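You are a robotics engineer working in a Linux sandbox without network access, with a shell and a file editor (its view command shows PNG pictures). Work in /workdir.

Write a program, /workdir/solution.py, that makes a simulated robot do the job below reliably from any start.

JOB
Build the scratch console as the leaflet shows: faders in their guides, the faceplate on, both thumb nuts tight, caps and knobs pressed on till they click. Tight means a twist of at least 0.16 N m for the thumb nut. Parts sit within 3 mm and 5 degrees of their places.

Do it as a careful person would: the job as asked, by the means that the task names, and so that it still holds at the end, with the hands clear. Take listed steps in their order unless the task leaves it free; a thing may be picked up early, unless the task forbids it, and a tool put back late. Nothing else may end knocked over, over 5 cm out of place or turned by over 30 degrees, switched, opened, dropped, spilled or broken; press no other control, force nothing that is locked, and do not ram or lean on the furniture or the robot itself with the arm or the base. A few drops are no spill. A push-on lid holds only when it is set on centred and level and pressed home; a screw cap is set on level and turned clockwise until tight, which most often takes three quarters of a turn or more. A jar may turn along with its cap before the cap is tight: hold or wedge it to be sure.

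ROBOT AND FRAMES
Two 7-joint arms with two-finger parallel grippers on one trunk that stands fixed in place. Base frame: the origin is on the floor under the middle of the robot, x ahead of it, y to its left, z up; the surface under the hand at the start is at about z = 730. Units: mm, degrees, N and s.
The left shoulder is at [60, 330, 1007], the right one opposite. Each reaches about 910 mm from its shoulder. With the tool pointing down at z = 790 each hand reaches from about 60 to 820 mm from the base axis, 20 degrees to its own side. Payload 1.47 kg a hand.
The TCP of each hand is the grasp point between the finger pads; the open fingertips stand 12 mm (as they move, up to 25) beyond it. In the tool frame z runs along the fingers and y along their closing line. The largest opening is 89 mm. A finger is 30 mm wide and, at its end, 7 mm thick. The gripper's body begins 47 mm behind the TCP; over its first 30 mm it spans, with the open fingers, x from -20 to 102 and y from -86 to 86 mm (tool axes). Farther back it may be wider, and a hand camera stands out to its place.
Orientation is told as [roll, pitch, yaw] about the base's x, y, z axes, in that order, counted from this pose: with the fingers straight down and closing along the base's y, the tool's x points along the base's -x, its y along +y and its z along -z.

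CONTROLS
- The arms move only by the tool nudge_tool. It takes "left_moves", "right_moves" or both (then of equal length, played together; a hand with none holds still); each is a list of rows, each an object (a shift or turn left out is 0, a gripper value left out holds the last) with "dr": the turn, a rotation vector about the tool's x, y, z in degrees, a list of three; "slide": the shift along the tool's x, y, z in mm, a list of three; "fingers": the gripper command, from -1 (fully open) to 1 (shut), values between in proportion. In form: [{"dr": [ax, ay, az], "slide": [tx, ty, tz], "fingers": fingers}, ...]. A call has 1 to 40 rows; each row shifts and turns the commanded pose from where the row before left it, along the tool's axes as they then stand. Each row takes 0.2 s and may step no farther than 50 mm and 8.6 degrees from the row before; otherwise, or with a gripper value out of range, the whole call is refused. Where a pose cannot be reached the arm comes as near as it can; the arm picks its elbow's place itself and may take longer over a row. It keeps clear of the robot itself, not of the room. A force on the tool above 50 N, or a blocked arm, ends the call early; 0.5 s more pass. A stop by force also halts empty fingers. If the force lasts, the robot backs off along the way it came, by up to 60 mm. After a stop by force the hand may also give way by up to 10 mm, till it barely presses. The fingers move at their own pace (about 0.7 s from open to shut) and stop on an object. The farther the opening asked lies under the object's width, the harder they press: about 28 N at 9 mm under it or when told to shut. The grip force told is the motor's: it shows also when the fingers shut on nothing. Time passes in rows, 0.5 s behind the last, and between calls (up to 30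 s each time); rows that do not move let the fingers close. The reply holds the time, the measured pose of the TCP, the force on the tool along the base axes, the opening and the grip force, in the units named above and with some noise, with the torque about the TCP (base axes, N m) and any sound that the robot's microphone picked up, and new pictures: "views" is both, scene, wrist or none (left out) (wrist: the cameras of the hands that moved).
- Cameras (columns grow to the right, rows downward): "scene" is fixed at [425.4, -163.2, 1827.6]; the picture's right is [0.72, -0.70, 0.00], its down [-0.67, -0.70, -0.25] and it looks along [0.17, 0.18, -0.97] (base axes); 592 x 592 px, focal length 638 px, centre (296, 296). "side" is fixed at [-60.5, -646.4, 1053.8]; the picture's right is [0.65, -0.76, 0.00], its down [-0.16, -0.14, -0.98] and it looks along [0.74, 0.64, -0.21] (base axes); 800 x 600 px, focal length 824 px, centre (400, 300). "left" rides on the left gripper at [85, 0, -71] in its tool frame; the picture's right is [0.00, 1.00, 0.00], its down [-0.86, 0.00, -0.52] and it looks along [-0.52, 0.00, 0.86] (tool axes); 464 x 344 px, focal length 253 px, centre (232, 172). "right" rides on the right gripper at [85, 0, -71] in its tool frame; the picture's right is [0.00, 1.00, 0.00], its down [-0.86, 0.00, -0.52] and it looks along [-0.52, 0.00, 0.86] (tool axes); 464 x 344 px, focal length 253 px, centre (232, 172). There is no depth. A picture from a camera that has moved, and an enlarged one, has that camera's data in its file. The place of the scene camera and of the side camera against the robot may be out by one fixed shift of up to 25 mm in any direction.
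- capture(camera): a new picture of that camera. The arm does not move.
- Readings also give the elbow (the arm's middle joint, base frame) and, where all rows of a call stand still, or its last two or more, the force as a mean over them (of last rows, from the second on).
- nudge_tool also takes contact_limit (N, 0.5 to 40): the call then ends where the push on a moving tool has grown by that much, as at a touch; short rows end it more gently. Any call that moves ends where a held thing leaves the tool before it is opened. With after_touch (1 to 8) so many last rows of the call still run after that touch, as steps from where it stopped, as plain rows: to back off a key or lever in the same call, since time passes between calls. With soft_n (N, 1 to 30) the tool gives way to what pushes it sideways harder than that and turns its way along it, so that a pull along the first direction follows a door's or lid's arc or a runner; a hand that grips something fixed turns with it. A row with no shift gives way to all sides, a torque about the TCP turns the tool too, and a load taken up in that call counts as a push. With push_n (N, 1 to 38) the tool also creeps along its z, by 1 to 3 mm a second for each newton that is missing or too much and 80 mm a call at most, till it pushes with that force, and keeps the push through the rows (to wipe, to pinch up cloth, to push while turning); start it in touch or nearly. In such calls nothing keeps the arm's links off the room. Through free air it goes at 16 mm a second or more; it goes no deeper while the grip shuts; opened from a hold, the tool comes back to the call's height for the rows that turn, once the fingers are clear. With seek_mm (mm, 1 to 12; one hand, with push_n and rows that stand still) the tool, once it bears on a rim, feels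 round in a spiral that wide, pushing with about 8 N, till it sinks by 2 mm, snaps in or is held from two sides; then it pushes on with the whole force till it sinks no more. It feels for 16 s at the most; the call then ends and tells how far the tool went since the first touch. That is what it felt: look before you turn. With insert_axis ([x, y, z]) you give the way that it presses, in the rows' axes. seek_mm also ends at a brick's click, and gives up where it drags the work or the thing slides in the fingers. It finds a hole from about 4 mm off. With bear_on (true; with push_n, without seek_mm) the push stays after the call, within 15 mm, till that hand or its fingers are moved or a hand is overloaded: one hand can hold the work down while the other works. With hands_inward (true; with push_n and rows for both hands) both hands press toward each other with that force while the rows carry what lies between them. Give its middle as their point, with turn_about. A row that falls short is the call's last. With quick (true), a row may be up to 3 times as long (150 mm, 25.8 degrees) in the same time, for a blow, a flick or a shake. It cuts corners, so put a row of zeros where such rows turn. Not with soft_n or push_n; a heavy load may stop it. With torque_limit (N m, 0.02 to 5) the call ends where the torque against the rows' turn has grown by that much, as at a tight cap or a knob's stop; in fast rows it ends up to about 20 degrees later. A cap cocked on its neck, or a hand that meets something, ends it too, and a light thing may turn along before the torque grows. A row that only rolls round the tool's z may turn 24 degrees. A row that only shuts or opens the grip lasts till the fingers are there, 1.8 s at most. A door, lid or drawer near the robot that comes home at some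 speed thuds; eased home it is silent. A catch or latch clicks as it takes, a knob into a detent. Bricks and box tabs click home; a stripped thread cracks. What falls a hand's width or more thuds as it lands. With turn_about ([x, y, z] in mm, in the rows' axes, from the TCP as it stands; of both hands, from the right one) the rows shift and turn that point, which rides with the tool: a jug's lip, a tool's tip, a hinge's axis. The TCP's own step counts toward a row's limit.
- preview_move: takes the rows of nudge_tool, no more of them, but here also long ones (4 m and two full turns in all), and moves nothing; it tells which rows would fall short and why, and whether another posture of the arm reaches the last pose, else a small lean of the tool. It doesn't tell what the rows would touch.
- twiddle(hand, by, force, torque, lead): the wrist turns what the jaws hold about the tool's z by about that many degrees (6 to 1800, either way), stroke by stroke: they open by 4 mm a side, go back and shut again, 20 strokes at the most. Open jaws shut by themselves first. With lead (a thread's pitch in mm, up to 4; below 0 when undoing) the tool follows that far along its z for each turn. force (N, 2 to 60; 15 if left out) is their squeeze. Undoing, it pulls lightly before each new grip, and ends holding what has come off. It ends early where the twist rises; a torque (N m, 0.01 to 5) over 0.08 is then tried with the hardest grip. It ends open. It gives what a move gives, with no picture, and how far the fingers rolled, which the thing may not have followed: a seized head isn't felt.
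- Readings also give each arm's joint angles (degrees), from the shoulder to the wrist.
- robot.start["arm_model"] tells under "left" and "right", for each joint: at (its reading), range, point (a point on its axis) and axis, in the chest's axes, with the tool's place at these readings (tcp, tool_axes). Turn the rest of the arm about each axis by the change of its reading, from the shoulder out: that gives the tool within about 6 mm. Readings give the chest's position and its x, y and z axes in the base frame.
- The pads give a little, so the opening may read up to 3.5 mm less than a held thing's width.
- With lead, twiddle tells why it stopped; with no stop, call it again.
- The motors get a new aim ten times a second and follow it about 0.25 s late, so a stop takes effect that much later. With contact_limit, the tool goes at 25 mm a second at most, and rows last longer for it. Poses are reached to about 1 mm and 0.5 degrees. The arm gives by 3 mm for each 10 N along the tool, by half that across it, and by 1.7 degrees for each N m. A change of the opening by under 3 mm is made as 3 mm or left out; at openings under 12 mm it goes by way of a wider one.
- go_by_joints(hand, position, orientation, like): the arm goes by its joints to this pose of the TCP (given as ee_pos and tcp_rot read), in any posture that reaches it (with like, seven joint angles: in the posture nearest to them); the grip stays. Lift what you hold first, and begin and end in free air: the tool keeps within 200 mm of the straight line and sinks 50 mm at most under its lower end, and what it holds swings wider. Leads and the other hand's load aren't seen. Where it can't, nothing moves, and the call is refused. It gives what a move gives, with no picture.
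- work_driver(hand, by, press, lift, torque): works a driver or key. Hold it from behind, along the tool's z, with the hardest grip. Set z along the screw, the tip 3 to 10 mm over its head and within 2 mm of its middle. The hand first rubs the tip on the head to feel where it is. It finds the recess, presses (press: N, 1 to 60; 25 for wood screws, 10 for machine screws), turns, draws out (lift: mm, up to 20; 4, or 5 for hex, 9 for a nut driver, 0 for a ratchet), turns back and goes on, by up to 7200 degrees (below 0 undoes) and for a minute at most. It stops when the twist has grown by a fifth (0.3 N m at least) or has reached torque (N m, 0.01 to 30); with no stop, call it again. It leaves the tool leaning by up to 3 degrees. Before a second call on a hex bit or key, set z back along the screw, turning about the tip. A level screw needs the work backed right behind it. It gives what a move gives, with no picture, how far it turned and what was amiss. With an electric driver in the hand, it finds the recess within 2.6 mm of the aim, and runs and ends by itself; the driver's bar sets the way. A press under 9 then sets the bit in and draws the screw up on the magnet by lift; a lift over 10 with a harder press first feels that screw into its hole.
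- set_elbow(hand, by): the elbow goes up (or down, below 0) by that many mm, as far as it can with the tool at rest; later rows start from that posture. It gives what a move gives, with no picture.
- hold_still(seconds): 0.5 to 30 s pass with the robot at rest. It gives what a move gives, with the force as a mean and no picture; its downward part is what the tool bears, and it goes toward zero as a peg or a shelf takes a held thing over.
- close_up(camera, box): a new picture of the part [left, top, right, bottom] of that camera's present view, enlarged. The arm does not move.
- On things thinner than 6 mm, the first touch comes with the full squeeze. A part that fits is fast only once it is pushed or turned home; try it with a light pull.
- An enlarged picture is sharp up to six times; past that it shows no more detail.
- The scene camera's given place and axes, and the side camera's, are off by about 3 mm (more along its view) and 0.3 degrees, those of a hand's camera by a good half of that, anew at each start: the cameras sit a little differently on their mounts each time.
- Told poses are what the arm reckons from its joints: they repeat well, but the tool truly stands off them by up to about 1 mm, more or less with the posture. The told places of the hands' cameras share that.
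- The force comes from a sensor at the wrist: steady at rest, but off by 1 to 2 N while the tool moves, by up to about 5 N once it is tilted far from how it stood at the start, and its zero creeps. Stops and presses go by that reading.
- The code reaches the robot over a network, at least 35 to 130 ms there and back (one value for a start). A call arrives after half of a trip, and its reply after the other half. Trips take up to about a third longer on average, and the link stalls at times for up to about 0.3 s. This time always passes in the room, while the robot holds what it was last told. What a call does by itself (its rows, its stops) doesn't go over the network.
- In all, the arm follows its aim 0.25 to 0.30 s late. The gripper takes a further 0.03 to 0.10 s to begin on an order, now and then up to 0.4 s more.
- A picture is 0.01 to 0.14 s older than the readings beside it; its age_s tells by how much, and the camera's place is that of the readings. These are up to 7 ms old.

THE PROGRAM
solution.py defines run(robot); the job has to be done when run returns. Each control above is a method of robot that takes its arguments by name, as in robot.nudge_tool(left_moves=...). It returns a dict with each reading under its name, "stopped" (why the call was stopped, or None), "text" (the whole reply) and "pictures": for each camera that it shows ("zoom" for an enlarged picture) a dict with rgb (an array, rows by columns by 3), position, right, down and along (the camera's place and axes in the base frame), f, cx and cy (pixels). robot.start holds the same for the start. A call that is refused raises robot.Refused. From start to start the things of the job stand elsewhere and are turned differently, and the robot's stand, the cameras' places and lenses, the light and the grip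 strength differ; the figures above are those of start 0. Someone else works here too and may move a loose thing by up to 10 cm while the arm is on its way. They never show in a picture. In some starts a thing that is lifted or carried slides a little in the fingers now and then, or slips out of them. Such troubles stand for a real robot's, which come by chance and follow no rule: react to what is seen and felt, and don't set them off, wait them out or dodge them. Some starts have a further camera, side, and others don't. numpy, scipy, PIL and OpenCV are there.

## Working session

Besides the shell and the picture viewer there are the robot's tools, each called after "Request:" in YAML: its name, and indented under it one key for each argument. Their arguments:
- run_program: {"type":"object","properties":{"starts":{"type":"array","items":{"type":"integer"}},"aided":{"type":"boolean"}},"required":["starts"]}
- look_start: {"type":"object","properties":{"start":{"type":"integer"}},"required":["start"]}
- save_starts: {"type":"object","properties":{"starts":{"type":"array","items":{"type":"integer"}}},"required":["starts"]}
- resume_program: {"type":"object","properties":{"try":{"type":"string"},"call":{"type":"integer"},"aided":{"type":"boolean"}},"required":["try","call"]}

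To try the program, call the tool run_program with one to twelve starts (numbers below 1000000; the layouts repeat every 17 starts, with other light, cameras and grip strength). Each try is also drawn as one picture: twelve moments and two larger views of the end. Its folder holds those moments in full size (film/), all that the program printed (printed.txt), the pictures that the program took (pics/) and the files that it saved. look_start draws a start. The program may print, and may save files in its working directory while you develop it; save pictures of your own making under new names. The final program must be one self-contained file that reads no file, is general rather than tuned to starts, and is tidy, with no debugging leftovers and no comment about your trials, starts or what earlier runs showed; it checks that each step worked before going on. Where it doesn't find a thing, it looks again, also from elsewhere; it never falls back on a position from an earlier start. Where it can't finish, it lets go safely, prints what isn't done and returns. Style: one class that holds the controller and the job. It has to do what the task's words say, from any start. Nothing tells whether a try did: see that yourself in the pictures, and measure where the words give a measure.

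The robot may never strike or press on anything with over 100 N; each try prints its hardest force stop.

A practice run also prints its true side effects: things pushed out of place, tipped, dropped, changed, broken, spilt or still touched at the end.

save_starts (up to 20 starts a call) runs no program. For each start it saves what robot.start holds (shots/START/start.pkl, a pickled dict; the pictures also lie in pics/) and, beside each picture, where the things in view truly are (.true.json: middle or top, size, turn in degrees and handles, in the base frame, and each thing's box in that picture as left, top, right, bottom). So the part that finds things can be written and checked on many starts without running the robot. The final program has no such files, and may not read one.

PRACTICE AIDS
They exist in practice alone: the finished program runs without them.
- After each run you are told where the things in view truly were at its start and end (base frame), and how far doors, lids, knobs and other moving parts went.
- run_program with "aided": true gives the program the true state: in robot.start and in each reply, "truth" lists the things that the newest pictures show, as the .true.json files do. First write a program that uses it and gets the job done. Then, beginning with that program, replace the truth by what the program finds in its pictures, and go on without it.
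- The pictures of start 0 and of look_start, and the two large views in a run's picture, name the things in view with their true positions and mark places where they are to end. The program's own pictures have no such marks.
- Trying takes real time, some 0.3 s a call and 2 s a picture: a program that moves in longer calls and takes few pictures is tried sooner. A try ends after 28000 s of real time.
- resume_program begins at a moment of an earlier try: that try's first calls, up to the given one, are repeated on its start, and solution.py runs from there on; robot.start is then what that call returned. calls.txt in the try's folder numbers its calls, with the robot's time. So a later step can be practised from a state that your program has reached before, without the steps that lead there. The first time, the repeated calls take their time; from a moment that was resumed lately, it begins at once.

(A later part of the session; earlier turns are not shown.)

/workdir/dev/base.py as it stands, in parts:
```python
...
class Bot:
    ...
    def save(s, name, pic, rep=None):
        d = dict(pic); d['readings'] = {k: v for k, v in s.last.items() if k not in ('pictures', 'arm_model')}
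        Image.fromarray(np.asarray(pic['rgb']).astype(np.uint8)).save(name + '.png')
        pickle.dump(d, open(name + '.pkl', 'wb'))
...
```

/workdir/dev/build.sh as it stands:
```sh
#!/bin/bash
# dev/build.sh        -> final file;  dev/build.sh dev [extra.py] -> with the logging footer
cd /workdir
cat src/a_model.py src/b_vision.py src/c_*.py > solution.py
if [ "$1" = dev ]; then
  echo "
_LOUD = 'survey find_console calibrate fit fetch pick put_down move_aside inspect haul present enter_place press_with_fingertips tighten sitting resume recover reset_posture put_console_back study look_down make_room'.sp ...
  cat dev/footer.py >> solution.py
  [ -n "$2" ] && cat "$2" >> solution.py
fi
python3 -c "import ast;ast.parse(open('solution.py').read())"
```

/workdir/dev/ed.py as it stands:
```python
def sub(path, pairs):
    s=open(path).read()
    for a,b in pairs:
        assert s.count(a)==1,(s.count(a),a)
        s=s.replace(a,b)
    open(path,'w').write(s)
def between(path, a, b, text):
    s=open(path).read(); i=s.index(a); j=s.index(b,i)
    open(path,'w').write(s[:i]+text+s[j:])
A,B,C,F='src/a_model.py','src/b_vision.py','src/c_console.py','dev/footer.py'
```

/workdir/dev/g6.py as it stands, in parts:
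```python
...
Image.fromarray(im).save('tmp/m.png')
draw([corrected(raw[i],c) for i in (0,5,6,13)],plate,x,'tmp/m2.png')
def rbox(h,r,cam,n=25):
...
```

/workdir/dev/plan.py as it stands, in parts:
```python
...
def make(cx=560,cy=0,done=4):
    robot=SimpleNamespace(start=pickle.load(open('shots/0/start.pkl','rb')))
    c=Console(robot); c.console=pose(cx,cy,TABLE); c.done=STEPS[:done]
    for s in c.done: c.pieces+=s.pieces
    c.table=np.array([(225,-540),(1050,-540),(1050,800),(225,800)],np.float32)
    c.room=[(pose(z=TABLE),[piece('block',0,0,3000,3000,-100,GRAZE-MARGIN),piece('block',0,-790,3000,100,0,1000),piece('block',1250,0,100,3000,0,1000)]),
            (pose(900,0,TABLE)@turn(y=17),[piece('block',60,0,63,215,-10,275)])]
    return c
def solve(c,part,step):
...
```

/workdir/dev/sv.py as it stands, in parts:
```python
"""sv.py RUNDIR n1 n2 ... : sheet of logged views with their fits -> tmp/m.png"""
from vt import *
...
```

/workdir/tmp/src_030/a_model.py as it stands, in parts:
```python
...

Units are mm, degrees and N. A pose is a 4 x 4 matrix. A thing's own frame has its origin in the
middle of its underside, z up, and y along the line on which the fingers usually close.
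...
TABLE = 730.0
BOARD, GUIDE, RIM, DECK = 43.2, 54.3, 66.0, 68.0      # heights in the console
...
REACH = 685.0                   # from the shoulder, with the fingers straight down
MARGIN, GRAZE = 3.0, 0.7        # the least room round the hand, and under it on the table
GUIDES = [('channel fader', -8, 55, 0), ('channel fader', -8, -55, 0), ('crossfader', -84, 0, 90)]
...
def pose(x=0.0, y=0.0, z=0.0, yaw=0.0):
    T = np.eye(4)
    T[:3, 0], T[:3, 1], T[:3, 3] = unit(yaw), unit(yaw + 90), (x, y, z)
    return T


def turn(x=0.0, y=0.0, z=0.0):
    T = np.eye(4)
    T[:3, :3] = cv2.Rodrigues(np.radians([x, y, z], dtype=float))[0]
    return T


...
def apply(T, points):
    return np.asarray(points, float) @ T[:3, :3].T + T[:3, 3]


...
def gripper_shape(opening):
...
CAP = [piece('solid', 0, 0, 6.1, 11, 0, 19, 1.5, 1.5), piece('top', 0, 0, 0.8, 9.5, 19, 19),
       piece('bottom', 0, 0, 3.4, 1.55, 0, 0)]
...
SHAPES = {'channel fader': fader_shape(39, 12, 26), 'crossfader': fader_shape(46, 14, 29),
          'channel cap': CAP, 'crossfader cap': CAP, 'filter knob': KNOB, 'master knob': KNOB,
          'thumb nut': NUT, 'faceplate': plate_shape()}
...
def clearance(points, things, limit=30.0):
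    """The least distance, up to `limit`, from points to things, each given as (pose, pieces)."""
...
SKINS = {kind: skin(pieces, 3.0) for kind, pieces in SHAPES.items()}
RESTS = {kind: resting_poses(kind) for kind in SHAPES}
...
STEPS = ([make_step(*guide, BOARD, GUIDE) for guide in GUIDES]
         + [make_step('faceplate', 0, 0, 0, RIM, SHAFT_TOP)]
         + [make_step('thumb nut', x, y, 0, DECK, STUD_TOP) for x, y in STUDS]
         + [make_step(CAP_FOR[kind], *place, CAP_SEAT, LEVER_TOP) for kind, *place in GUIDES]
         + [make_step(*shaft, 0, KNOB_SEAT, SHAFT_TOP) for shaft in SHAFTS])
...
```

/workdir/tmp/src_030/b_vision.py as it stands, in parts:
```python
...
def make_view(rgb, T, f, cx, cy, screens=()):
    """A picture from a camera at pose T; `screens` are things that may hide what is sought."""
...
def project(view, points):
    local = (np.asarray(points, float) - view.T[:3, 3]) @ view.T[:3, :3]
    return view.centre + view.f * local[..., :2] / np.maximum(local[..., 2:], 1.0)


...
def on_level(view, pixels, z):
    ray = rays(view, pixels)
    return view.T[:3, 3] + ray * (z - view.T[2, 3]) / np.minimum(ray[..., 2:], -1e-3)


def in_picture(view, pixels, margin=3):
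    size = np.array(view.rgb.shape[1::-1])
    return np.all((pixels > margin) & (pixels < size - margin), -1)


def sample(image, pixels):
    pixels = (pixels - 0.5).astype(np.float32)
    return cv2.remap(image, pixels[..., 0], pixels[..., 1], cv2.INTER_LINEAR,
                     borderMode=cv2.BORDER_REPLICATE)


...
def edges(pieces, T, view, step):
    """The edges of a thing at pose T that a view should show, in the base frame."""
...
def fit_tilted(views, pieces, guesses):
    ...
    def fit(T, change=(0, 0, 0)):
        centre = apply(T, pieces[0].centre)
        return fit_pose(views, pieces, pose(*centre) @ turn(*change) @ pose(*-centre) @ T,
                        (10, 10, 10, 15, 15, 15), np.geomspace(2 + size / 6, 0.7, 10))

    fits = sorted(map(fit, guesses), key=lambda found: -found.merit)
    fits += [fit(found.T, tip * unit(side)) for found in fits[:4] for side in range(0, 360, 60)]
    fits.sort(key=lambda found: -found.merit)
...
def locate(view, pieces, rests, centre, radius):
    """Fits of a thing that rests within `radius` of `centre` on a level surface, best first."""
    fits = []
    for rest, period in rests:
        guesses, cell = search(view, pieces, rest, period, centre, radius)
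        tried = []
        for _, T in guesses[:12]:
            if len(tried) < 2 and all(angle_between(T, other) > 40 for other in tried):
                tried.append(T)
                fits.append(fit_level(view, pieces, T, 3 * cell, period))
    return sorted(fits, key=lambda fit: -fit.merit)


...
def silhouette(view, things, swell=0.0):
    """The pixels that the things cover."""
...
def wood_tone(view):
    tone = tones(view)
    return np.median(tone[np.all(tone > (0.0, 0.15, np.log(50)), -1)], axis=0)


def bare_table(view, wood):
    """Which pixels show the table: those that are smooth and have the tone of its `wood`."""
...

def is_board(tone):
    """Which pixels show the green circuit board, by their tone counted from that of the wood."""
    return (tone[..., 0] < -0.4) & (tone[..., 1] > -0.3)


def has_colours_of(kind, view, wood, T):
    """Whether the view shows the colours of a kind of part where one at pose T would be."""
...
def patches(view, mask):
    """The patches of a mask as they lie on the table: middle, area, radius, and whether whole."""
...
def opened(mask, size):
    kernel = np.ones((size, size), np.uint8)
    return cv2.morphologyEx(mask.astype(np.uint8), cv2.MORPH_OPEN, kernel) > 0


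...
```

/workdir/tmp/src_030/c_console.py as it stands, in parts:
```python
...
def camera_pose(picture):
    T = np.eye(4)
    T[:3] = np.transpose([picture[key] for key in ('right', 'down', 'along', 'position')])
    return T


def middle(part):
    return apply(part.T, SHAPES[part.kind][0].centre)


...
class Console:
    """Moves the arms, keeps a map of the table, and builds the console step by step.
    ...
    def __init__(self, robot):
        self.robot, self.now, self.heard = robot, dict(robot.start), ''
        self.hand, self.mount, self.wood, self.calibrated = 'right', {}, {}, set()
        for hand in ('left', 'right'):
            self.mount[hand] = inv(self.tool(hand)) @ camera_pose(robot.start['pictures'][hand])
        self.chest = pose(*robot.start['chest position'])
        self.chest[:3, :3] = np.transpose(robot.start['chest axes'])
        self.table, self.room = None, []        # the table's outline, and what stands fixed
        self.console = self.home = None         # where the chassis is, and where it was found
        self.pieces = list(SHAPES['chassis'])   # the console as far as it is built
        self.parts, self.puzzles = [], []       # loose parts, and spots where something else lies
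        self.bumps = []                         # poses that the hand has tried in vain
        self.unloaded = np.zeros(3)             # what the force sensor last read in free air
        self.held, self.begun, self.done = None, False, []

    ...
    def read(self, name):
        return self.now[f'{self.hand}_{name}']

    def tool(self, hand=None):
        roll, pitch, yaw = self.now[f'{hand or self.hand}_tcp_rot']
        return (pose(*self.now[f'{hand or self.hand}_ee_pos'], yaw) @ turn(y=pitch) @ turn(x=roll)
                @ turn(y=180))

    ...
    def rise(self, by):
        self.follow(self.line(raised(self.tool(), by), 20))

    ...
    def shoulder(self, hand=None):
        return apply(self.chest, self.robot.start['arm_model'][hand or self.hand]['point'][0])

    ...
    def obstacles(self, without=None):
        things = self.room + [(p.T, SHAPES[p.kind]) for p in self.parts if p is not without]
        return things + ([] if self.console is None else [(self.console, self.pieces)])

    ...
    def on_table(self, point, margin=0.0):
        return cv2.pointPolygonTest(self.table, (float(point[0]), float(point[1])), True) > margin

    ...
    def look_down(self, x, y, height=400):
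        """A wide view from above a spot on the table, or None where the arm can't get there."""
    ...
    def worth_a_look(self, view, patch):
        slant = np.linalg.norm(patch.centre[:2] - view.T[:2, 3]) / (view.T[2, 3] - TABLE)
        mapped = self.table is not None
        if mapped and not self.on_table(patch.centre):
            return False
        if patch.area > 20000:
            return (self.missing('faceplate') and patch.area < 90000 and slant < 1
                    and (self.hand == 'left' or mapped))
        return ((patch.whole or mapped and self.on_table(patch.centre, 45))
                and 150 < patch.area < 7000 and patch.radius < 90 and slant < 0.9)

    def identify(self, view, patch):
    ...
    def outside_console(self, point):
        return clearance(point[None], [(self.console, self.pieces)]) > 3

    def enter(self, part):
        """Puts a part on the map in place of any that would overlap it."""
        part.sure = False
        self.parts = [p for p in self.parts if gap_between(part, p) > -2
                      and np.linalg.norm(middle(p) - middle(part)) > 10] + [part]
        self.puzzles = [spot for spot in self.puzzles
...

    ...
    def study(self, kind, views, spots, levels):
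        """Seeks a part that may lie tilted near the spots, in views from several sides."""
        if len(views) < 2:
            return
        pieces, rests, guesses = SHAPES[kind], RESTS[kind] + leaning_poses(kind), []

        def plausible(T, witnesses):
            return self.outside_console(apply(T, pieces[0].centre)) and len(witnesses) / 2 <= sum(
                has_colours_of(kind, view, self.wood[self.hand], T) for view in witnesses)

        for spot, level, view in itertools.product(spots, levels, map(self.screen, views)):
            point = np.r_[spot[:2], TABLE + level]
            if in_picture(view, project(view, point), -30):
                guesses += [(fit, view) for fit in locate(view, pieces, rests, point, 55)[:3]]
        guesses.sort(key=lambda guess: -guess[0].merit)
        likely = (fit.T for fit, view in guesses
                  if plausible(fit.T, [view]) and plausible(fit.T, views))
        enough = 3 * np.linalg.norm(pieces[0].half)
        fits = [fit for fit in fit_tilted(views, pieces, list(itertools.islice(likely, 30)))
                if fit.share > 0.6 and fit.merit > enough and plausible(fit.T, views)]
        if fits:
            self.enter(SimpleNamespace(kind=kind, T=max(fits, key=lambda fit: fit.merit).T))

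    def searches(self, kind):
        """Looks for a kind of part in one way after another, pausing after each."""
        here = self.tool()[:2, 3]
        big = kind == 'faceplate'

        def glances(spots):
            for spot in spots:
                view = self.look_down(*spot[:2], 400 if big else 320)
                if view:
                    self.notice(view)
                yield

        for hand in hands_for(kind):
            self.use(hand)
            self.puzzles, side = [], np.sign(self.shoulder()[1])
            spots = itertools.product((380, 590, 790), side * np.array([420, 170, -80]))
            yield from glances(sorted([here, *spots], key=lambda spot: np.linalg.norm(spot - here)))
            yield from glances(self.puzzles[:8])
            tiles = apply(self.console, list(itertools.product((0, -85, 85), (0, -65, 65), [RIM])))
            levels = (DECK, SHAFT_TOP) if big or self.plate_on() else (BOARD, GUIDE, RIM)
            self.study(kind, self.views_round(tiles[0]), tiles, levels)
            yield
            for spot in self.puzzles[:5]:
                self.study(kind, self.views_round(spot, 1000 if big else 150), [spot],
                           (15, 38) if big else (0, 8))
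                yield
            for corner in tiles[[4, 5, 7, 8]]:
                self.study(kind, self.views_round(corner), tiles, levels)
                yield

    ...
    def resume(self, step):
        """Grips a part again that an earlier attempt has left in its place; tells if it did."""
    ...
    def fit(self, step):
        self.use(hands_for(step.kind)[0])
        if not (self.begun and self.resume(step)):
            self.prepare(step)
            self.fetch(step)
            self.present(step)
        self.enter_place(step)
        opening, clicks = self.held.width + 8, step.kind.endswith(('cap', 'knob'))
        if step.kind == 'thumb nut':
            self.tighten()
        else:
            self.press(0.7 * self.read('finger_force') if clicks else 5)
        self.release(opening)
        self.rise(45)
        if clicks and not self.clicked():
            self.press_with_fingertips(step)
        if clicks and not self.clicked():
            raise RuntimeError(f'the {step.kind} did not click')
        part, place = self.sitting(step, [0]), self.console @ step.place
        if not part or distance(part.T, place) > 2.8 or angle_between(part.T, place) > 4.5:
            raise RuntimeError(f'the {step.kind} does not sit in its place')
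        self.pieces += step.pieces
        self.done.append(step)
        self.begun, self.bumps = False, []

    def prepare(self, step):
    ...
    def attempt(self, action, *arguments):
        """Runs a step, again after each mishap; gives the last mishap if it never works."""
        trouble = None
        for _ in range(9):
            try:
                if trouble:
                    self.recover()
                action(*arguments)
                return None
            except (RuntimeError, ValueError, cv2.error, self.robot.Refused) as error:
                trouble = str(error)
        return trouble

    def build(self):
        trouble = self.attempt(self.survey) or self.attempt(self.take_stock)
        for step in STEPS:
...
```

```bash
cd /workdir && cat > dev/t107.py <<'E'
import json, glob
from PIL import Image
__name__='x'
exec(open('dev/plan.py').read())
P='runs/030_start107/pics/'
def load(c,name,opening=20):
    d=json.load(open(P+name+'.json')); T=camera_pose(d); tool=T@inv(c.mount['right'])
    return make_view(np.array(Image.open(P+name+'.png').convert('RGB')),T,d['f'],d['cx'],d['cy'],[(tool,gripper_shape(opening))])
c=make(580,-50,6)
v=load(c,'347_right'); c.wood['right']=wood_tone(load(c,'341_right'))
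c.table=np.array([(180,-640),(1050,-640),(1050,800),(180,800)],np.float32)
E
cat > tmp/a.py <<'E'
exec(open('dev/t107.py').read())
v.wood=bare_table(v,c.wood['right'])
pts=np.argwhere(opened(v.wood,7))[:,::-1].astype(np.int32); h=cv2.convexHull(pts)
print(on_level(v,h[:,0]+.5,TABLE)[:,:2].round())
top=cv2.fillConvexPoly(np.zeros(v.wood.shape,np.uint8),h,1)>0
fixed=v.screened|silhouette(v,c.room[1:]+[(c.console,c.pieces)],5.0)
for p in patches(v,~v.wood&~fixed&top): print(p, c.worth_a_look(v,p))
im=v.rgb.copy(); im[~v.wood&~fixed&top]=(255,0,255)
Image.fromarray(np.hstack([v.rgb,im]).astype(np.uint8)).resize((1392,516)).save('tmp/m.png')
vs=[load(c,n+'_zoom') for n in ('353','355','357','359')]
tiles = apply(c.console, list(itertools.product((0, -85, 85), (0, -65, 65), [RIM])))
_ft=fit_tilted
def fit_tilted(*a):
    r=_ft(*a)
    for f in sorted(r,key=lambda f:-f.merit)[:3]: print('  fit',apply(f.T,CAP[0].centre),f.T[2,2].round(2),round(f.share,2),round(f.merit))
    return r
for ns in (('353','355','357','359'),('372','374','376','378'),('382','384','386','388')):
    vs=[load(c,n+'_zoom') for n in ns]; c.parts=[]; t=time.time()
    c.study('channel cap',vs,tiles,(DECK,SHAFT_TOP)); print(ns,[(middle(p),p.T[2,2]) for p in c.parts],time.time()-t)
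    if c.parts:
        ims=[]
        for w in vs:
            im=cv2.resize(w.rgb,None,fx=4,fy=4,interpolation=cv2.INTER_CUBIC).clip(0,255).astype(np.uint8)
            for q in project(w,edges(CAP,c.parts[0].T,w,1.0)[0])*4: cv2.circle(im,tuple(q.astype(int)),1,(255,0,255),-1)
            x,y=(project(w,middle(c.parts[0]))*4).astype(int); im=np.pad(im,((170,170),(170,170),(0,0)))
            x=np.clip(x,0,im.shape[1]-340);y=np.clip(y,0,im.shape[0]-340)
            ims.append(im[y:y+340,x:x+340])
        Image.fromarray(np.hstack(ims)).save('tmp/m2.png')
E
python3 tmp/a.py
```

```text
[[ 476. -282.]
 [ 196.  -64.]
 [ 188.   38.]
 [ 188.   46.]
 [ 187.  305.]
 [ 278.  419.]
 [ 737.   66.]]
namespace(centre=array([200.6,  72.3, 730. ]), area=223.89184985356405, radius=12.849233627319336, whole=False) False
namespace(centre=array([395. ,  10.7, 730. ]), area=51.510876973676204, radius=5.262589931488037, whole=False) False
  fit [557.  -53.1 821.2] -0.01 0.62 57
  fit [602.9 -53.  815.3] 0.22 0.61 31
  fit [602.2 -55.1 812.9] -0.06 0.63 29
('353', '355', '357', '359') [(array([557. , -53.1, 821.2]), np.float64(-0.006373437529758504))] 37.910407066345215
  fit [601.5 -53.1 821.5] -0.01 0.67 55
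  fit [601.5 -52.6 821.5] -0.04 0.63 40
  fit [601.6 -54.1 821.1] 0.75 0.57 36
('372', '374', '376', '378') [] 30.763918161392212
  fit [697.3 -11.8 824.6] 0.02 0.82 49
  fit [698.5 -12.4 822.9] -0.12 0.78 45
  fit [694.  -10.6 827.7] -0.12 0.76 40
('382', '384', '386', '388') [(array([697.3, -11.8, 824.6]), np.float64(0.02017633963625625))] 31.311723232269287
```

View /workdir/tmp/m.png

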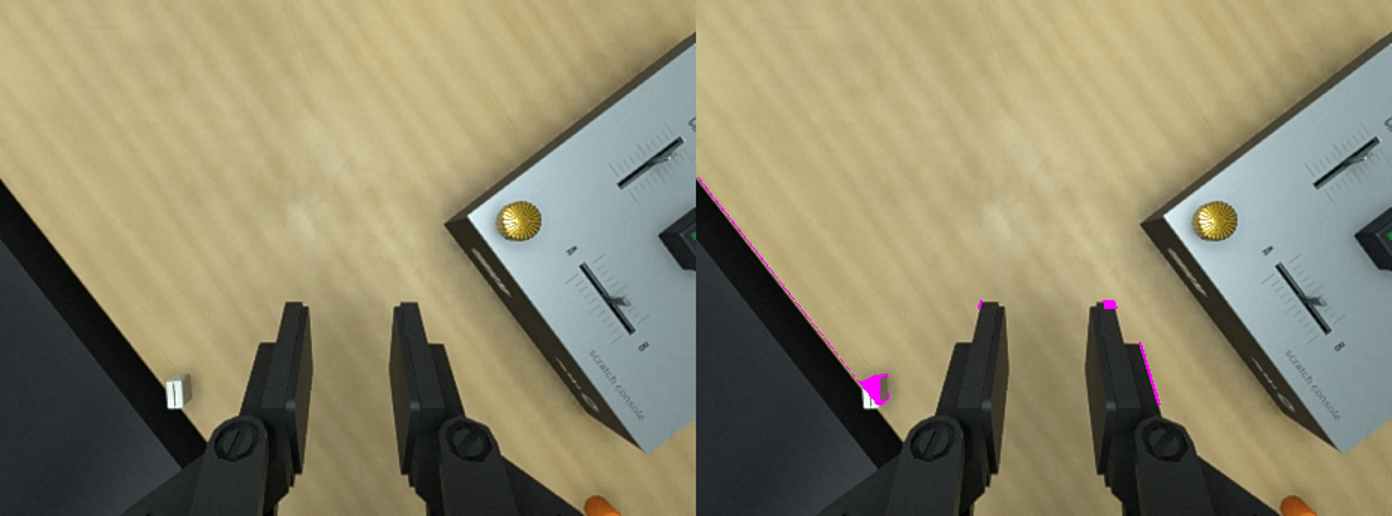

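```bash
cd /workdir && ls -d runs/02[3-7]*; for d in runs/02[3-7]*; do echo == $d; awk '/print\(.calls %d views/{f=1;next} f' $d/solution.py | head -40; done | head -90
```

```text
runs/024_start63
runs/025_start63
runs/026_start63
runs/027_start63
== runs/024_start63

def run(robot):
    c = Console(robot); _C[0] = c
    for c.hand in ('left', 'right'):
        c.swing(c.parking())
    c.room = [(pose(z=TABLE), [piece('block', 0, 0, 3000, 3000, -100, 90)]), (pose(880,0,TABLE)@turn(y=17),[piece('block',60,0,63,215,-10,275)])]
    model = robot.start['arm_model']['right']
    go = c.go_by_joints
    def told(T, j):
        r = go(T, j); print('  ', r, T[:3, 3], np.round(c.read('joint angles')).astype(int)); return r
    for j in ([-0.8,70.5,-14.4,24.2,-168.2,-86.0,116.2],[-44.0,33.6,77.4,127.4,-7.6,10.4,-40.3],[-67.8,20.6,93.3,135.2,36.8,13.4,-76.1],[-58,60,70,95,-173,-30,76],[8.1,57.5,-44.2,27.5,-157.7,-93,113.8]):
        c.go_by_joints = go
        for q in np.linspace(c.read('joint angles'), j, 9)[1:]:
            T = c.chest @ arm_chain(model, q)[0]
            go(raised(T, max(860 - T[2, 3], 0)), q)
        print('from', np.round(c.read('joint angles')).astype(int), c.tool()[:3, 3], c.contorted())
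        c.go_by_joints = told
        try: c.reset_posture()
        except RuntimeError as e: print('FAILED', e)
== runs/025_start63

_MODEL = {'left': {'at': [49.43, -15.07, -10.66, 112.65, -2.83, 82.15, -140.56], 'range': [[-175.0, 175.0], [-116.0, 118.0], [-175.0, 175.0], [-3.0, 181.0], [-175.0, 175.0], [-95.0, 178.0], [-175.0, 175.0]], 'point': [[60.0, 330.0, 0.0], [60.0, 330.0, 0.0], [10.5, 387.9, 282.9], [50.2, 356.3, 296.3], [322.5, 136.6, 326.4], [322.5, 136.6, 326.4], [381.3, 88.3, 229.5]], 'axis': [[0.0, 0.0, -1.0], [0.7596, 0.6504, 0.0], [0.1691, -0.1975, -0.9656], [0.6304, 0.7748, -0.0481], [-0.7643, 0.6303, 0.136], [0.6363, 0.7714, 0.0008], [-0.001, -0.0002, 1.0]], 'slides': [False, False, False, False, False, False, False], 'tcp': [381.4, 88.3, 79.7], 'tool_axes': [[-1.0, 0.0013, -0.001], [0.0013, 1.0, 0.0002], [0.001, 0.0002, -1.0]]}, 'right': {'at': [74.13, -43.75, -39.99, 121.31, -26.63, 94.45, -139.17], 'range': [[-175.0, 175.0], [-116.0, 118.0], [-175.0, 175.0], [-3.0, 181.0], [-175.0, 175.0], [-95.0, 178.0], [-175.0, 175.0]], 'point': [[60.0, -330.0, 0.0], [60.0, -330.0, 0.0], [4.6, -524.9, 211.6], [45.0, -506.2, 239.5], [322.3, -313.1, 335.1], [322.3, -313.1, 335.1], [380.0, -263.8, 238.1]], 'axis': [[0.0, 0.0, 1.0], [-0.9619, 0.2734, 0.0], [-0.1891, -0.6652, 0.7223], [-0.6101, 0.656, 0.4444], [0.7557, 0.6504, 0.0773], [-0.6522, 0.7581, -0.0028], [0.0016, -0.0023, -1.0]], 'slides': [False, False, False, False, False, False, False], 'tcp': [380.3, -264.1, 88.3], 'tool_axes': [[-1.0, 0.0022, -0.0016], [0.0022, 1.0, -0.0023], [0.0016, -0.0023, -1.0]]}}
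def run(robot):
    c = Console.__new__(Console); _C[0] = c
    robot.start.setdefault('arm_model', _MODEL)
    c.robot, c.now, c.heard, c.hand, c.held, c.console, c.parts, c.bumps = robot, dict(robot.start), '', 'right', None, None, [], []
    c.chest = pose(*[0.1, 0.1, 1006.9]); c.chest[:3, :3] = np.transpose([[1.0, 0.0004, 0.0], [-0.0004, 1.0, 0.0], [0.0, 0.0, 1.0]])
    c.room = [(pose(z=TABLE), [piece('block', 0, 0, 3000, 3000, -100, 90)]), (pose(880,0,TABLE)@turn(y=17),[piece('block',60,0,63,215,-10,275)])]
    go = c.go_by_joints
    def told(T, j):
        r = go(T, j); print('  ', r, T[:3, 3], np.round(c.read('joint angles')).astype(int), c.read('opening')); return r
    print('from', np.round(c.read('joint angles')).astype(int), c.tool()[:3, 3], c.contorted(), c.read('opening'))
    c.go_by_joints = told
    try: c.reset_posture()
    except RuntimeError as e: print('FAILED', e)
== runs/026_start63

_MODEL = {'left': {'at': [49.43, -15.07, -10.66, 112.65, -2.83, 82.15, -140.56], 'range': [[-175.0, 175.0], [-116.0, 118.0], [-175.0, 175.0], [-3.0, 181.0], [-175.0, 175.0], [-95.0, 178.0], [-175.0, 175.0]], 'point': [[60.0, 330.0, 0.0], [60.0, 330.0, 0.0], [10.5, 387.9, 282.9], [50.2, 356.3, 296.3], [322.5, 136.6, 326.4], [322.5, 136.6, 326.4], [381.3, 88.3, 229.5]], 'axis': [[0.0, 0.0, -1.0], [0.7596, 0.6504, 0.0], [0.1691, -0.1975, -0.9656], [0.6304, 0.7748, -0.0481], [-0.7643, 0.6303, 0.136], [0.6363, 0.7714, 0.0008], [-0.001, -0.0002, 1.0]], 'slides': [False, False, False, False, False, False, False], 'tcp': [381.4, 88.3, 79.7], 'tool_axes': [[-1.0, 0.0013, -0.001], [0.0013, 1.0, 0.0002], [0.001, 0.0002, -1.0]]}, 'right': {'at': [74.13, -43.75, -39.99, 121.31, -26.63, 94.45, -139.17], 'range': [[-175.0, 175.0], [-116.0, 118.0], [-175.0, 175.0], [-3.0, 181.0], [-175.0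, 175.0], [-95.0, 178.0], [-175.0, 175.0]], 'point': [[60.0, -330.0, 0.0], [60.0, -330.0, 0.0], [4.6, -524.9, 211.6], [45.0, -506.2, 239.5], [322.3, -313.1, 335.1], [322.3, -313.1, 335.1], [380.0, -263.8, 238.1]], 'axis': [[0.0, 0.0, 1.0], [-0.9619, 0.2734, 0.0], [-0.1891, -0.6652, 0.7223], [-0.6101, 0.656, 0.4444], [0.7557, 0.6504, 0.0773], [-0.6522, 0.7581, -0.0028], [0.0016, -0.0023, -1.0]], 'slides': [False, False, False, False, False, False, False], 'tcp': [380.3, -264.1, 88.3], 'tool_axes': [[-1.0, 0.0022, -0.0016], [0.0022, 1.0, -0.0023], [0.0016, -0.0023, -1.0]]}}
def run(robot):
    c = Console.__new__(Console); _C[0] = c
    robot.start.setdefault('arm_model', _MODEL)
    c.robot, c.now, c.heard, c.hand, c.held, c.console, c.parts, c.bumps = robot, dict(robot.start), '', 'right', None, None, [], []
    c.chest = pose(*[0.1, 0.1, 1006.9]); c.chest[:3, :3] = np.transpose([[1.0, 0.0004, 0.0], [-0.0004, 1.0, 0.0], [0.0, 0.0, 1.0]])
    c.room = [(pose(z=TABLE), [piece('block', 0, 0, 3000, 3000, -100, 90)]), (pose(880,0,TABLE)@turn(y=17),[piece('block',60,0,63,215,-10,275)])]
    go = c.go_by_joints
    def told(T, j):
        r = go(T, j); print('  ', r, T[:3, 3], np.round(c.read('joint angles')).astype(int), c.read('opening')); return r
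    print('from', np.round(c.read('joint angles')).astype(int), c.tool()[:3, 3], c.contorted(), c.read('opening'))
    J = lambda: np.array(c.read('joint angles'))
    T0 = c.tool()
    print('same posture, nearer and higher'); told(pose(-60, 0, 60) @ T0, J())
    print('nearer still'); told(pose(-40, 0, 60) @ c.tool(), J())
    for a in (10, 20, 30, 45):
        T = c.tool(); print('lean', a)
        if told(T @ turn(y=a), J()): told(T, J())
    az = c.polar(c.tool()[:3, 3])[1]; p = c.shoulder() + 480 * unit(az)
    g = tool_pose(np.r_[p[:2], TABLE + 260], az); e = c.posture(g)
    print('usual'); told(g, e)
    print('stages')
    for q in np.linspace(J(), e, 13)[1:]:
        told(c.chest @ arm_chain(_MODEL['right'], q)[0], q)
== runs/027_start63

_MODEL = {'left': {'at': [49.43, -15.07, -10.66, 112.65, -2.83, 82.15, -140.56], 'range': [[-175.0, 175.0], [-116.0, 118.0], [-175.0, 175.0], [-3.0, 181.0], [-175.0, 175.0], [-95.0, 178.0], [-175.0, 175.0]], 'point': [[60.0, 330.0, 0.0], [60.0, 330.0, 0.0], [10.5, 387.9, 282.9], [50.2, 356.3, 296.3], [322.5, 136.6, 326.4], [322.5, 136.6, 326.4], [381.3, 88.3, 229.5]], 'axis': [[0.0, 0.0, -1.0], [0.7596, 0.6504, 0.0], [0.1691, -0.1975, -0.9656], [0.6304, 0.7748, -0.0481], [-0.7643, 0.6303, 0.136], [0.6363, 0.7714, 0.0008], [-0.001, -0.0002, 1.0]], 'slides': [False, False, False, False, False, False, False], 'tcp': [381.4, 88.3, 79.7], 'tool_axes': [[-1.0, 0.0013, -0.001], [0.0013, 1.0, 0.0002], [0.001, 0.0002, -1.0]]}, 'right': {'at': [74.13, -43.75, -39.99, 121.31, -26.63, 94.45, -139.17], 'range': [[-175.0, 175.0], [-116.0, 118.0], [-175.0, 175.0], [-3.0, 181.0], [-175.0, 175.0], [-95.0, 178.0], [-175.0, 175.0]], 'point': [[60.0, -330.0, 0.0], [60.0, -330.0, 0.0], [4.6, -524.9, 211.6], [45.0, -506.2, 239.5], [322.3, -313.1,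 335.1], [322.3, -313.1, 335.1], [380.0, -263.8, 238.1]], 'axis': [[0.0, 0.0, 1.0], [-0.9619, 0.2734, 0.0], [-0.1891, -0.6652, 0.7223], [-0.6101, 0.656, 0.4444], [0.7557, 0.6504, 0.0773], [-0.6522, 0.7581, -0.0028], [0.0016, -0.0023, -1.0]], 'slides': [False, False, False, False, False, False, False], 'tcp': [380.3, -264.1, 88.3], 'tool_axes': [[-1.0, 0.0022, -0.0016], [0.0022, 1.0, -0.0023], [0.0016, -0.0023, -1.0]]}}
def run(robot):
    c = Console.__new__(Console); _C[0] = c
    robot.start.setdefault('arm_model', _MODEL)
    c.robot, c.now, c.heard, c.hand, c.held, c.console, c.parts, c.bumps = robot, dict(robot.start), '', 'right', None, None, [], []
    c.chest = pose(*[0.1, 0.1, 1006.9]); c.chest[:3, :3] = np.transpose([[1.0, 0.0004, 0.0], [-0.0004, 1.0, 0.0], [0.0, 0.0, 1.0]])
    c.room = [(pose(z=TABLE), [piece('block', 0, 0, 3000, 3000, -100, 90)]), (pose(880,0,TABLE)@turn(y=17),[piece('block',60,0,63,215,-10,275)])]
    go = c.go_by_joints
    def told(T, j):
        r = go(T, j); print('  ', r, T[:3, 3], np.round(c.read('joint angles')).astype(int), c.read('opening')); return r
    print('from', np.round(c.read('joint angles')).astype(int), c.tool()[:3, 3], c.contorted(), c.read('opening'))
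    c.go_by_joints = told
    try: c.reset_posture()
    except RuntimeError as e: print('FAILED', e)
```

```bash
cd /workdir && cat > dev/cover.py <<'E'
"""which table spots do the search glances show whole?"""
__name__='x'
exec(open('dev/plan.py').read())
from PIL import Image
def fake(c):
    def travel(T):
        a=Rotation.from_matrix((T@turn(y=180))[:3,:3]).as_euler('xyz',degrees=True)
        c.now[c.hand+'_ee_pos']=T[:3,3].tolist(); c.now[c.hand+'_tcp_rot']=a.tolist(); c.now[c.hand+'_opening']=20
    c.travel=travel; c.grip=lambda o:None
    c.view=lambda:make_view(np.full((344,464,3),(200,170,110),np.uint8),c.tool()@c.mount[c.hand],253.2,232,172,[(c.tool(),gripper_shape(20))])
def cover(c,rows,cols):
    grid=np.stack(np.meshgrid(np.arange(195,1000,10),np.arange(-620,700,10),[TABLE+8],indexing='ij'),-1)[:,:,0]
    out={}
    for c.hand in ('right','left'):
        n=np.zeros(grid.shape[:2]); side=np.sign(c.shoulder()[1])
        for spot in itertools.product(rows,side*np.array(cols)):
            v=c.look_down(*spot,320)
            if v is None: print('none',c.hand,spot); continue
            px=project(v,grid); scr=cv2.dilate(v.screened.astype(np.uint8),np.ones((25,25),np.uint8))|silhouette(v,c.room[1:]+[(c.console,c.pieces)],5.0)
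            n+=in_picture(v,px,14)&(sample(scr.astype(np.float32),px)==0)&(np.linalg.norm(grid[...,:2]-v.T[:2,3],axis=-1)/320<0.9)
        out[c.hand]=n
    im=np.dstack([out['right']>0,out['left']>0,(out['right']+out['left'])>1])*255
    return cv2.resize(im[::-1,::-1].astype(np.uint8),None,fx=5,fy=5,interpolation=cv2.INTER_NEAREST)
c=make(580,-50,6); fake(c)
Image.fromarray(np.hstack([cover(c,(380,590,790),(420,170,-80)),cover(c,*eval(sys.argv[1]))])).save('tmp/m.png')
E
python3 dev/cover.py "(250,400,590,790),(560,370,170,-80)"; python3 - <<'E'
import pickle,glob,numpy as np
from types import SimpleNamespace
for d in sorted(glob.glob('/workdir/runs/029_*'))[:12]:
    V=pickle.load(open(d+'/views.pkl','rb')); t=V[-1]['meta']['table']; print(d[-11:],t.min(0),t.max(0),len(t))
E
```

```text
029_start66 [ 188. -580.] [996. 680.] 11
029_start67 [ 192. -576.] [996. 676.] 10
029_start69 [ 292. -576.] [996. 672.] 8
029_start73 [ 188. -676.] [996. 576.] 14
029_start74 [ 240. -672.] [992. 580.] 9
029_start75 [ 288. -532.] [1000.  704.] 13
029_start76 [ 192. -676.] [996. 576.] 10
029_start77 [ 188. -676.] [1000.  576.] 11
029_start78 [ 188. -576.] [996. 676.] 10
029_start79 [ 240. -528.] [1084.  700.] 10
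029_start80 [ 192. -624.] [996. 628.] 11
029_start81 [ 236. -628.] [992. 628.] 10
```

View /workdir/tmp/m.png

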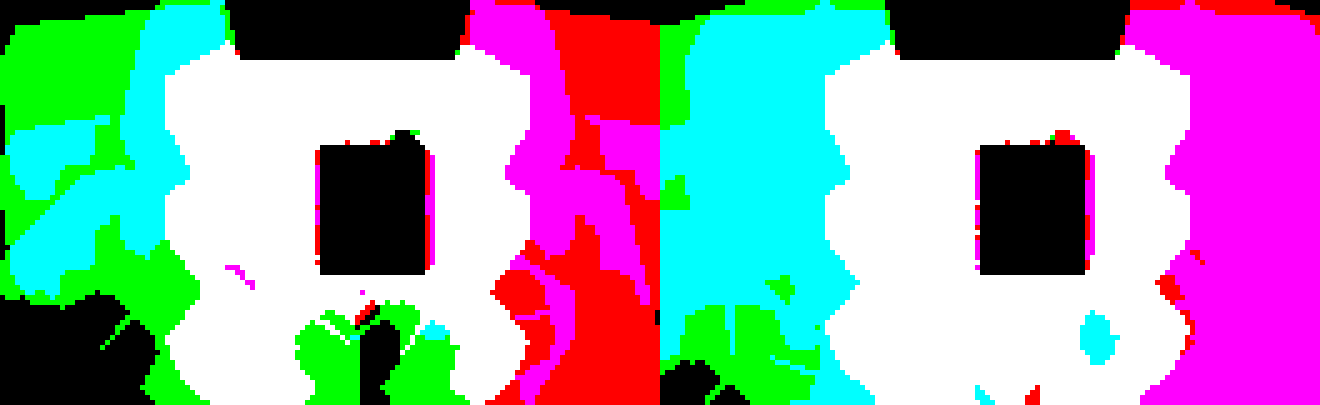

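```bash
cd /workdir && cat > tmp/e.py <<'E'
import sys; sys.path.insert(0,'dev')
from ed import *
sub(B,[('''def is_board(tone):''','''def hull_of(mask):
    """A mask with its holes and bays filled in."""
    filled, points = np.zeros(mask.shape, np.uint8), cv2.findNonZero(mask.astype(np.uint8))
    return mask if points is None else cv2.fillConvexPoly(filled, cv2.convexHull(points), 1) > 0


def is_board(tone):''')])
sub(C,[
('''        self.bumps = []                         # poses that the hand has tried in vain
''','''        self.bumps = []                         # poses that the hand has tried in vain
        self.leads = []                         # spots to which a search has led in this step
'''),
('''        tried = []
        while True:
            known = fixed | silhouette(view, [(p.T, SHAPES[p.kind]) for p in self.parts], 5.0)
''','''        if self.table is not None:
            fixed |= ~hull_of(opened(view.wood, 7))
        tried = []
        while True:
            known = fixed | silhouette(view, [(p.T, SHAPES[p.kind]) for p in self.parts], 5.0)
'''),
('''        if mapped and not self.on_table(patch.centre):
''','''        if mapped and not self.on_table(patch.centre, -20):
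'''),
('''        return ((patch.whole or mapped and self.on_table(patch.centre, 45))
                and 150 < patch.area < 7000 and patch.radius < 90 and slant < 0.9)
''','''        return ((patch.whole or mapped) and 150 < patch.area < 7000 and patch.radius < 90
                and slant < 0.9)
'''),
('''            return self.outside_console(apply(T, pieces[0].centre)) and len(witnesses) / 2 <= sum(
                has_colours_of(kind, view, self.wood[self.hand], T) for view in witnesses)
''','''            centre = apply(T, pieces[0].centre)
            return (self.outside_console(centre)
                    and sum(np.linalg.norm(centre - lead) < 15 for lead in self.leads) < 3
                    and sum(has_colours_of(kind, view, self.wood[self.hand], T)
                            for view in witnesses) >= len(witnesses) / 2)
'''),
('''                if fit.share > 0.6 and fit.merit > enough and plausible(fit.T, views)]
        if fits:
            self.enter(SimpleNamespace(kind=kind, T=max(fits, key=lambda fit: fit.merit).T))
''','''                if fit.share > 0.6 and fit.merit > enough and plausible(fit.T, views)
                and clearance(apply(fit.T, SKINS[kind]), self.obstacles()) < 8]
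        if fits:
            part = SimpleNamespace(kind=kind, T=max(fits, key=lambda fit: fit.merit).T)
            self.leads.append(middle(part))
            self.enter(part)
'''),
('''            spots = itertools.product((380, 590, 790), side * np.array([420, 170, -80]))
''','''            spots = itertools.product(np.linspace(self.table[:, 0].min() + 60, 790, 4),
                                      side * np.array([540, 370, 170, -80]))
'''),
('''        self.begun, self.bumps = False, []
''','''        self.begun, self.bumps, self.leads = False, [], []
'''),
('''        trouble = None
        for _ in range(9):
''','''        trouble, deadline = None, self.now['clock'] + PATIENCE
        for _ in range(9):
'''),
('''                trouble = str(error)
        return trouble
''','''                trouble = str(error)
            if self.now['clock'] > deadline:
                break
        return trouble
'''),
])
sub(A,[('''MARGIN, GRAZE = 3.0, 0.7 ''','''PATIENCE = 3000.0               # how long a step is tried again and again
MARGIN, GRAZE = 3.0, 0.7 ''')])
E
python3 tmp/e.py && sed -i 's/Units are mm, degrees and N\./Units are mm, degrees, N and s./' src/a_model.py && sed -n 1,8p src/a_model.py && python3 dev/cover.py "np.linspace(248,790,4),(540,370,170,-80)" && cat > dev/junk.py <<'E'
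"""patches that the edge mask adds, over logged wide views"""
__name__='x'
exec(open('dev/plan.py').read())
import glob
from PIL import Image
tiles=[]; tot=0
for d in sorted(glob.glob('runs/029_*')):
    V=pickle.load(open(d+'/views.pkl','rb')); c=make()
    for w in V:
        m=w['meta']
        if m['table'] is None or w['f']>300 or m['wood'] is None: continue
        v=make_view(cv2.imdecode(w['rgb'],1),w['T'],w['f'],*w['centre'],w['screens']); tot+=1
        c.table,c.room,c.console,c.hand=m['table'],m['room'],m['console'],m['hand']; c.done=STEPS[:m['done']]
        c.pieces=list(SHAPES['chassis'])+[p for s in c.done for p in s.pieces]; c.parts=[SimpleNamespace(kind=k,T=T) for k,T in m['parts']]
        wood=bare_table(v,m['wood']); known=v.screened|silhouette(v,c.room[1:]+[(c.console,c.pieces)]+[(p.T,SHAPES[p.kind]) for p in c.parts],5.0)
        old=[p for p in patches(v,~wood&~known) if c.on_table(p.centre,0 if p.whole else 45) and c.worth_a_look(v,p)]
        mask=~wood&~known&hull_of(opened(wood,7))
        new=[p for p in patches(v,mask) if c.worth_a_look(v,p) and all(np.linalg.norm(p.centre-q.centre)>10 for q in old)]
        for p in new:
            print(d[-8:],w['n'],p.centre,round(p.area),round(p.radius),p.whole)
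            im=v.rgb.astype(np.uint8); im[mask]=im[mask]//2+(127,0,127); cv2.circle(im,tuple(project(v,p.centre+(0,0,12)).astype(int)),20,(0,255,255),2); tiles.append(cv2.resize(im,None,fx=.5,fy=.5))
print(tot,len(tiles))
if tiles:
    tiles=tiles[:30]; tiles+=[tiles[0]*0]*(-len(tiles)%6); Image.fromarray(np.vstack([np.hstack(tiles[i:i+6]) for i in range(0,len(tiles),6)])).save('tmp/m2.png')
E
python3 dev/junk.py | tail -50
```

```text
"""Builds the scratch console: faders, faceplate, thumb nuts, fader caps and knobs.

Units are mm, degrees, N and s. A pose is a 4 x 4 matrix. A thing's own frame has its origin in the
middle of its underside, z up, and y along the line on which the fingers usually close.
"""
import functools
import itertools
from types import SimpleNamespace
_start66 30 [ 992.6 -280.7  730. ] 229 21 False
_start66 83 [ 808.7 -236.8  730. ] 261 55 True
_start66 98 [397.8 -29.1 730. ] 2520 57 False
_start67 28 [371.6 -44.1 730. ] 1336 35 True
_start67 82 [ 785.2 -107.8  730. ] 2079 64 False
_start69 25 [566.8 173.1 730. ] 539 22 False
_start69 61 [ 927.6 -165.3  730. ] 4468 71 False
_start73 108 [ 478.  -143.1  730. ] 350 18 True
_start76 29 [ 969.8 -272.   730. ] 725 32 True
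_start76 113 [ 508.  -141.8  730. ] 800 37 True
_start77 15 [478.4 144.  730. ] 4874 65 False
_start77 59 [ 482.6 -138.4  730. ] 2970 65 True
_start77 69 [ 482.2 -140.   730. ] 2778 64 True
694 13
```

View /workdir/tmp/m2.png

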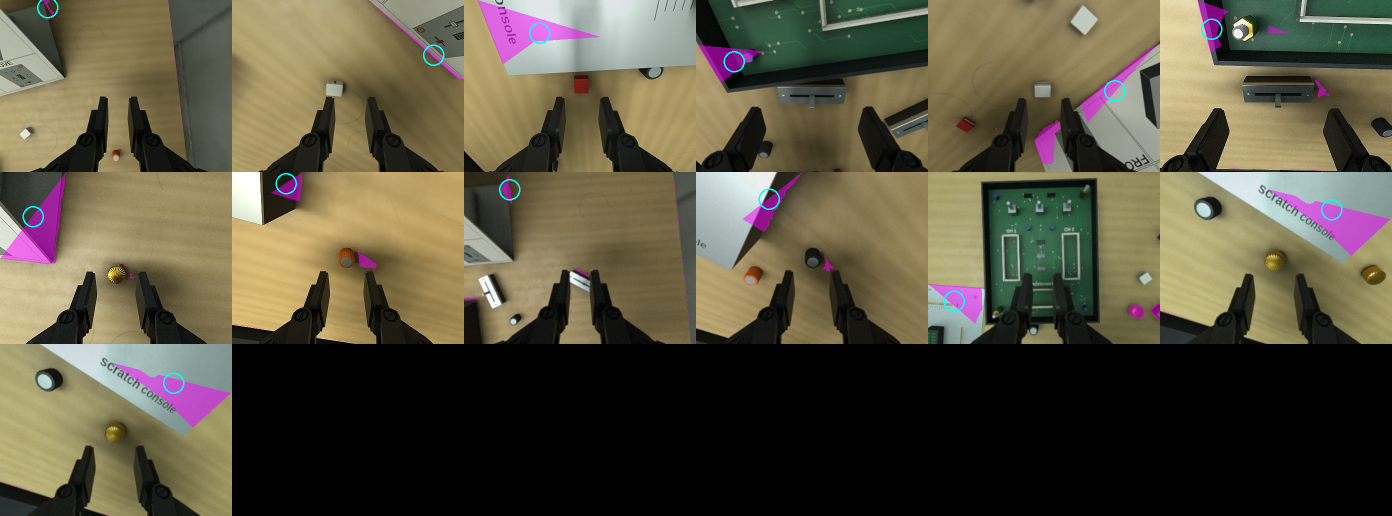

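View /workdir/tmp/m.png

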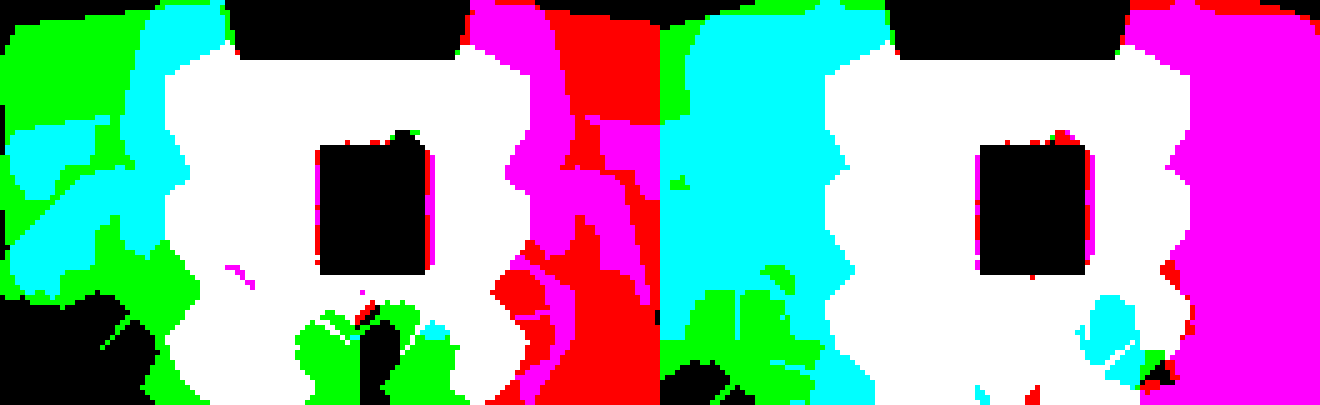

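```bash
cd /workdir && cat > tmp/e.py <<'E'
import sys; sys.path.insert(0,'dev')
from ed import *
sub(C,[('''        if self.table is not None:
            fixed |= ~hull_of''','''        if self.table is not None and view.T[2, 3] > TABLE + 200:
            fixed |= ~hull_of''')])
E
python3 tmp/e.py; cat > tmp/a.py <<'E'
__name__='x'
exec(open('dev/plan.py').read())
rng=np.random.default_rng(1)
for kind,done in (('channel cap',6),('filter knob',9),('channel fader',0)):
    c=make(580,-50,done); c.table=np.array([(188,-676),(996,-676),(996,576),(188,576)],np.float32); c.room[0][1][1].centre[1]=-926
    step=next(s for s in STEPS if s.kind==kind)
    for x,y in [(200,y) for y in (-600,-450,-330,-200,0,74,200,330)]+[(260,-330),(300,-330),(400,-660),(600,-660),(300,300)]:
        res=[]
        for k in range(len(RESTS[kind])):
            part=SimpleNamespace(kind=kind,T=pose(x,y,TABLE,rng.uniform(0,360))@RESTS[kind][k][0]); c.parts=[part]; C0=c.console
            c.hand='right'; tr,ok=solve(c,part,step); c.console=C0; res.append(('ok' if ok else 'FAIL')+str(len(tr)))
        print(kind,x,y,res,flush=True)
E
timeout 550 python3 tmp/a.py
```

```text
channel cap 200 -600 ['ok1', 'ok3', 'ok2', 'ok2']
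channel cap 200 -450 ['ok1', 'ok3', 'ok2', 'ok2']
channel cap 200 -330 ['ok1', 'ok4', 'ok3', 'ok3']
channel cap 200 -200 ['ok1', 'ok3', 'ok2', 'ok2']
channel cap 200 0 ['ok0', 'ok3', 'ok2', 'ok2']
channel cap 200 74 ['ok0', 'ok2', 'ok2', 'ok2']
channel cap 200 200 ['ok1', 'ok2', 'ok2', 'ok1']
channel cap 200 330 ['ok1', 'ok3', 'ok2', 'ok1']
channel cap 260 -330 ['ok1', 'ok3', 'ok2', 'ok2']
channel cap 300 -330 ['ok1', 'ok3', 'ok2', 'ok2']
channel cap 400 -660 ['ok0', 'ok2', 'ok2', 'ok1']
channel cap 600 -660 ['ok0', 'ok2', 'ok1', 'ok1']
channel cap 300 300 ['ok1', 'ok2', 'ok2', 'ok2']
filter knob 200 -600 ['ok1', 'ok3', 'ok2']
filter knob 200 -450 ['ok1', 'ok3', 'ok2']
filter knob 200 -330 ['ok1', 'ok3', 'ok3']
filter knob 200 -200 ['ok1', 'ok3', 'ok2']
filter knob 200 0 ['ok0', 'ok3', 'ok2']
filter knob 200 74 ['ok0', 'ok2', 'ok1']
filter knob 200 200 ['ok1', 'ok2', 'ok1']
filter knob 200 330 ['ok1', 'ok2', 'ok2']
filter knob 260 -330 ['ok1', 'ok3', 'ok2']
filter knob 300 -330 ['ok1', 'ok3', 'ok2']
filter knob 400 -660 ['ok0', 'ok2', 'ok2']
filter knob 600 -660 ['ok0', 'ok2', 'ok1']
filter knob 300 300 ['ok1', 'ok2', 'ok2']
channel fader 200 -600 ['ok1', 'ok2']
channel fader 200 -450 ['ok1', 'ok2']
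channel fader 200 -330 ['ok1', 'ok3']
channel fader 200 -200 ['ok1', 'ok2']
channel fader 200 0 ['ok0', 'ok2']
channel fader 200 74 ['ok0', 'ok2']
channel fader 200 200 ['ok1', 'ok3']
channel fader 200 330 ['ok1', 'ok2']
channel fader 260 -330 ['ok1', 'ok2']
channel fader 300 -330 ['ok1', 'ok2']
channel fader 400 -660 ['ok0', 'ok1']
channel fader 600 -660 ['ok0', 'ok2']
channel fader 300 300 ['ok1', 'ok2']
```

```bash
cd /workdir && python3 - <<'E'
import pickle
m=pickle.load(open('shots/0/start.pkl','rb'))['arm_model']
open('dev/resume.py','w').write('''
# ---- DEV ONLY: go on from a moment of an earlier try, with the first _DONE steps made
_DONE = 6
_MODEL = %r
_init, _ALL = Console.__init__, STEPS
def _resumed(self, robot):
    robot.start.setdefault('arm_model', _MODEL)
    robot.start['pictures'] = {h: robot.capture(camera=h)['pictures'][h] for h in ('left', 'right')}
    _init(self, robot); self.done = STEPS[:_DONE]
    for s in self.done: self.pieces += s.pieces
    self.rise(120)
Console.__init__ = _resumed
_fit = Console.fit
Console.fit = lambda self, step: None if any(step is s for s in self.done) else _fit(self, step)
''' % m)
E
dev/build.sh dev dev/resume.py
```

```text
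(no output)
```

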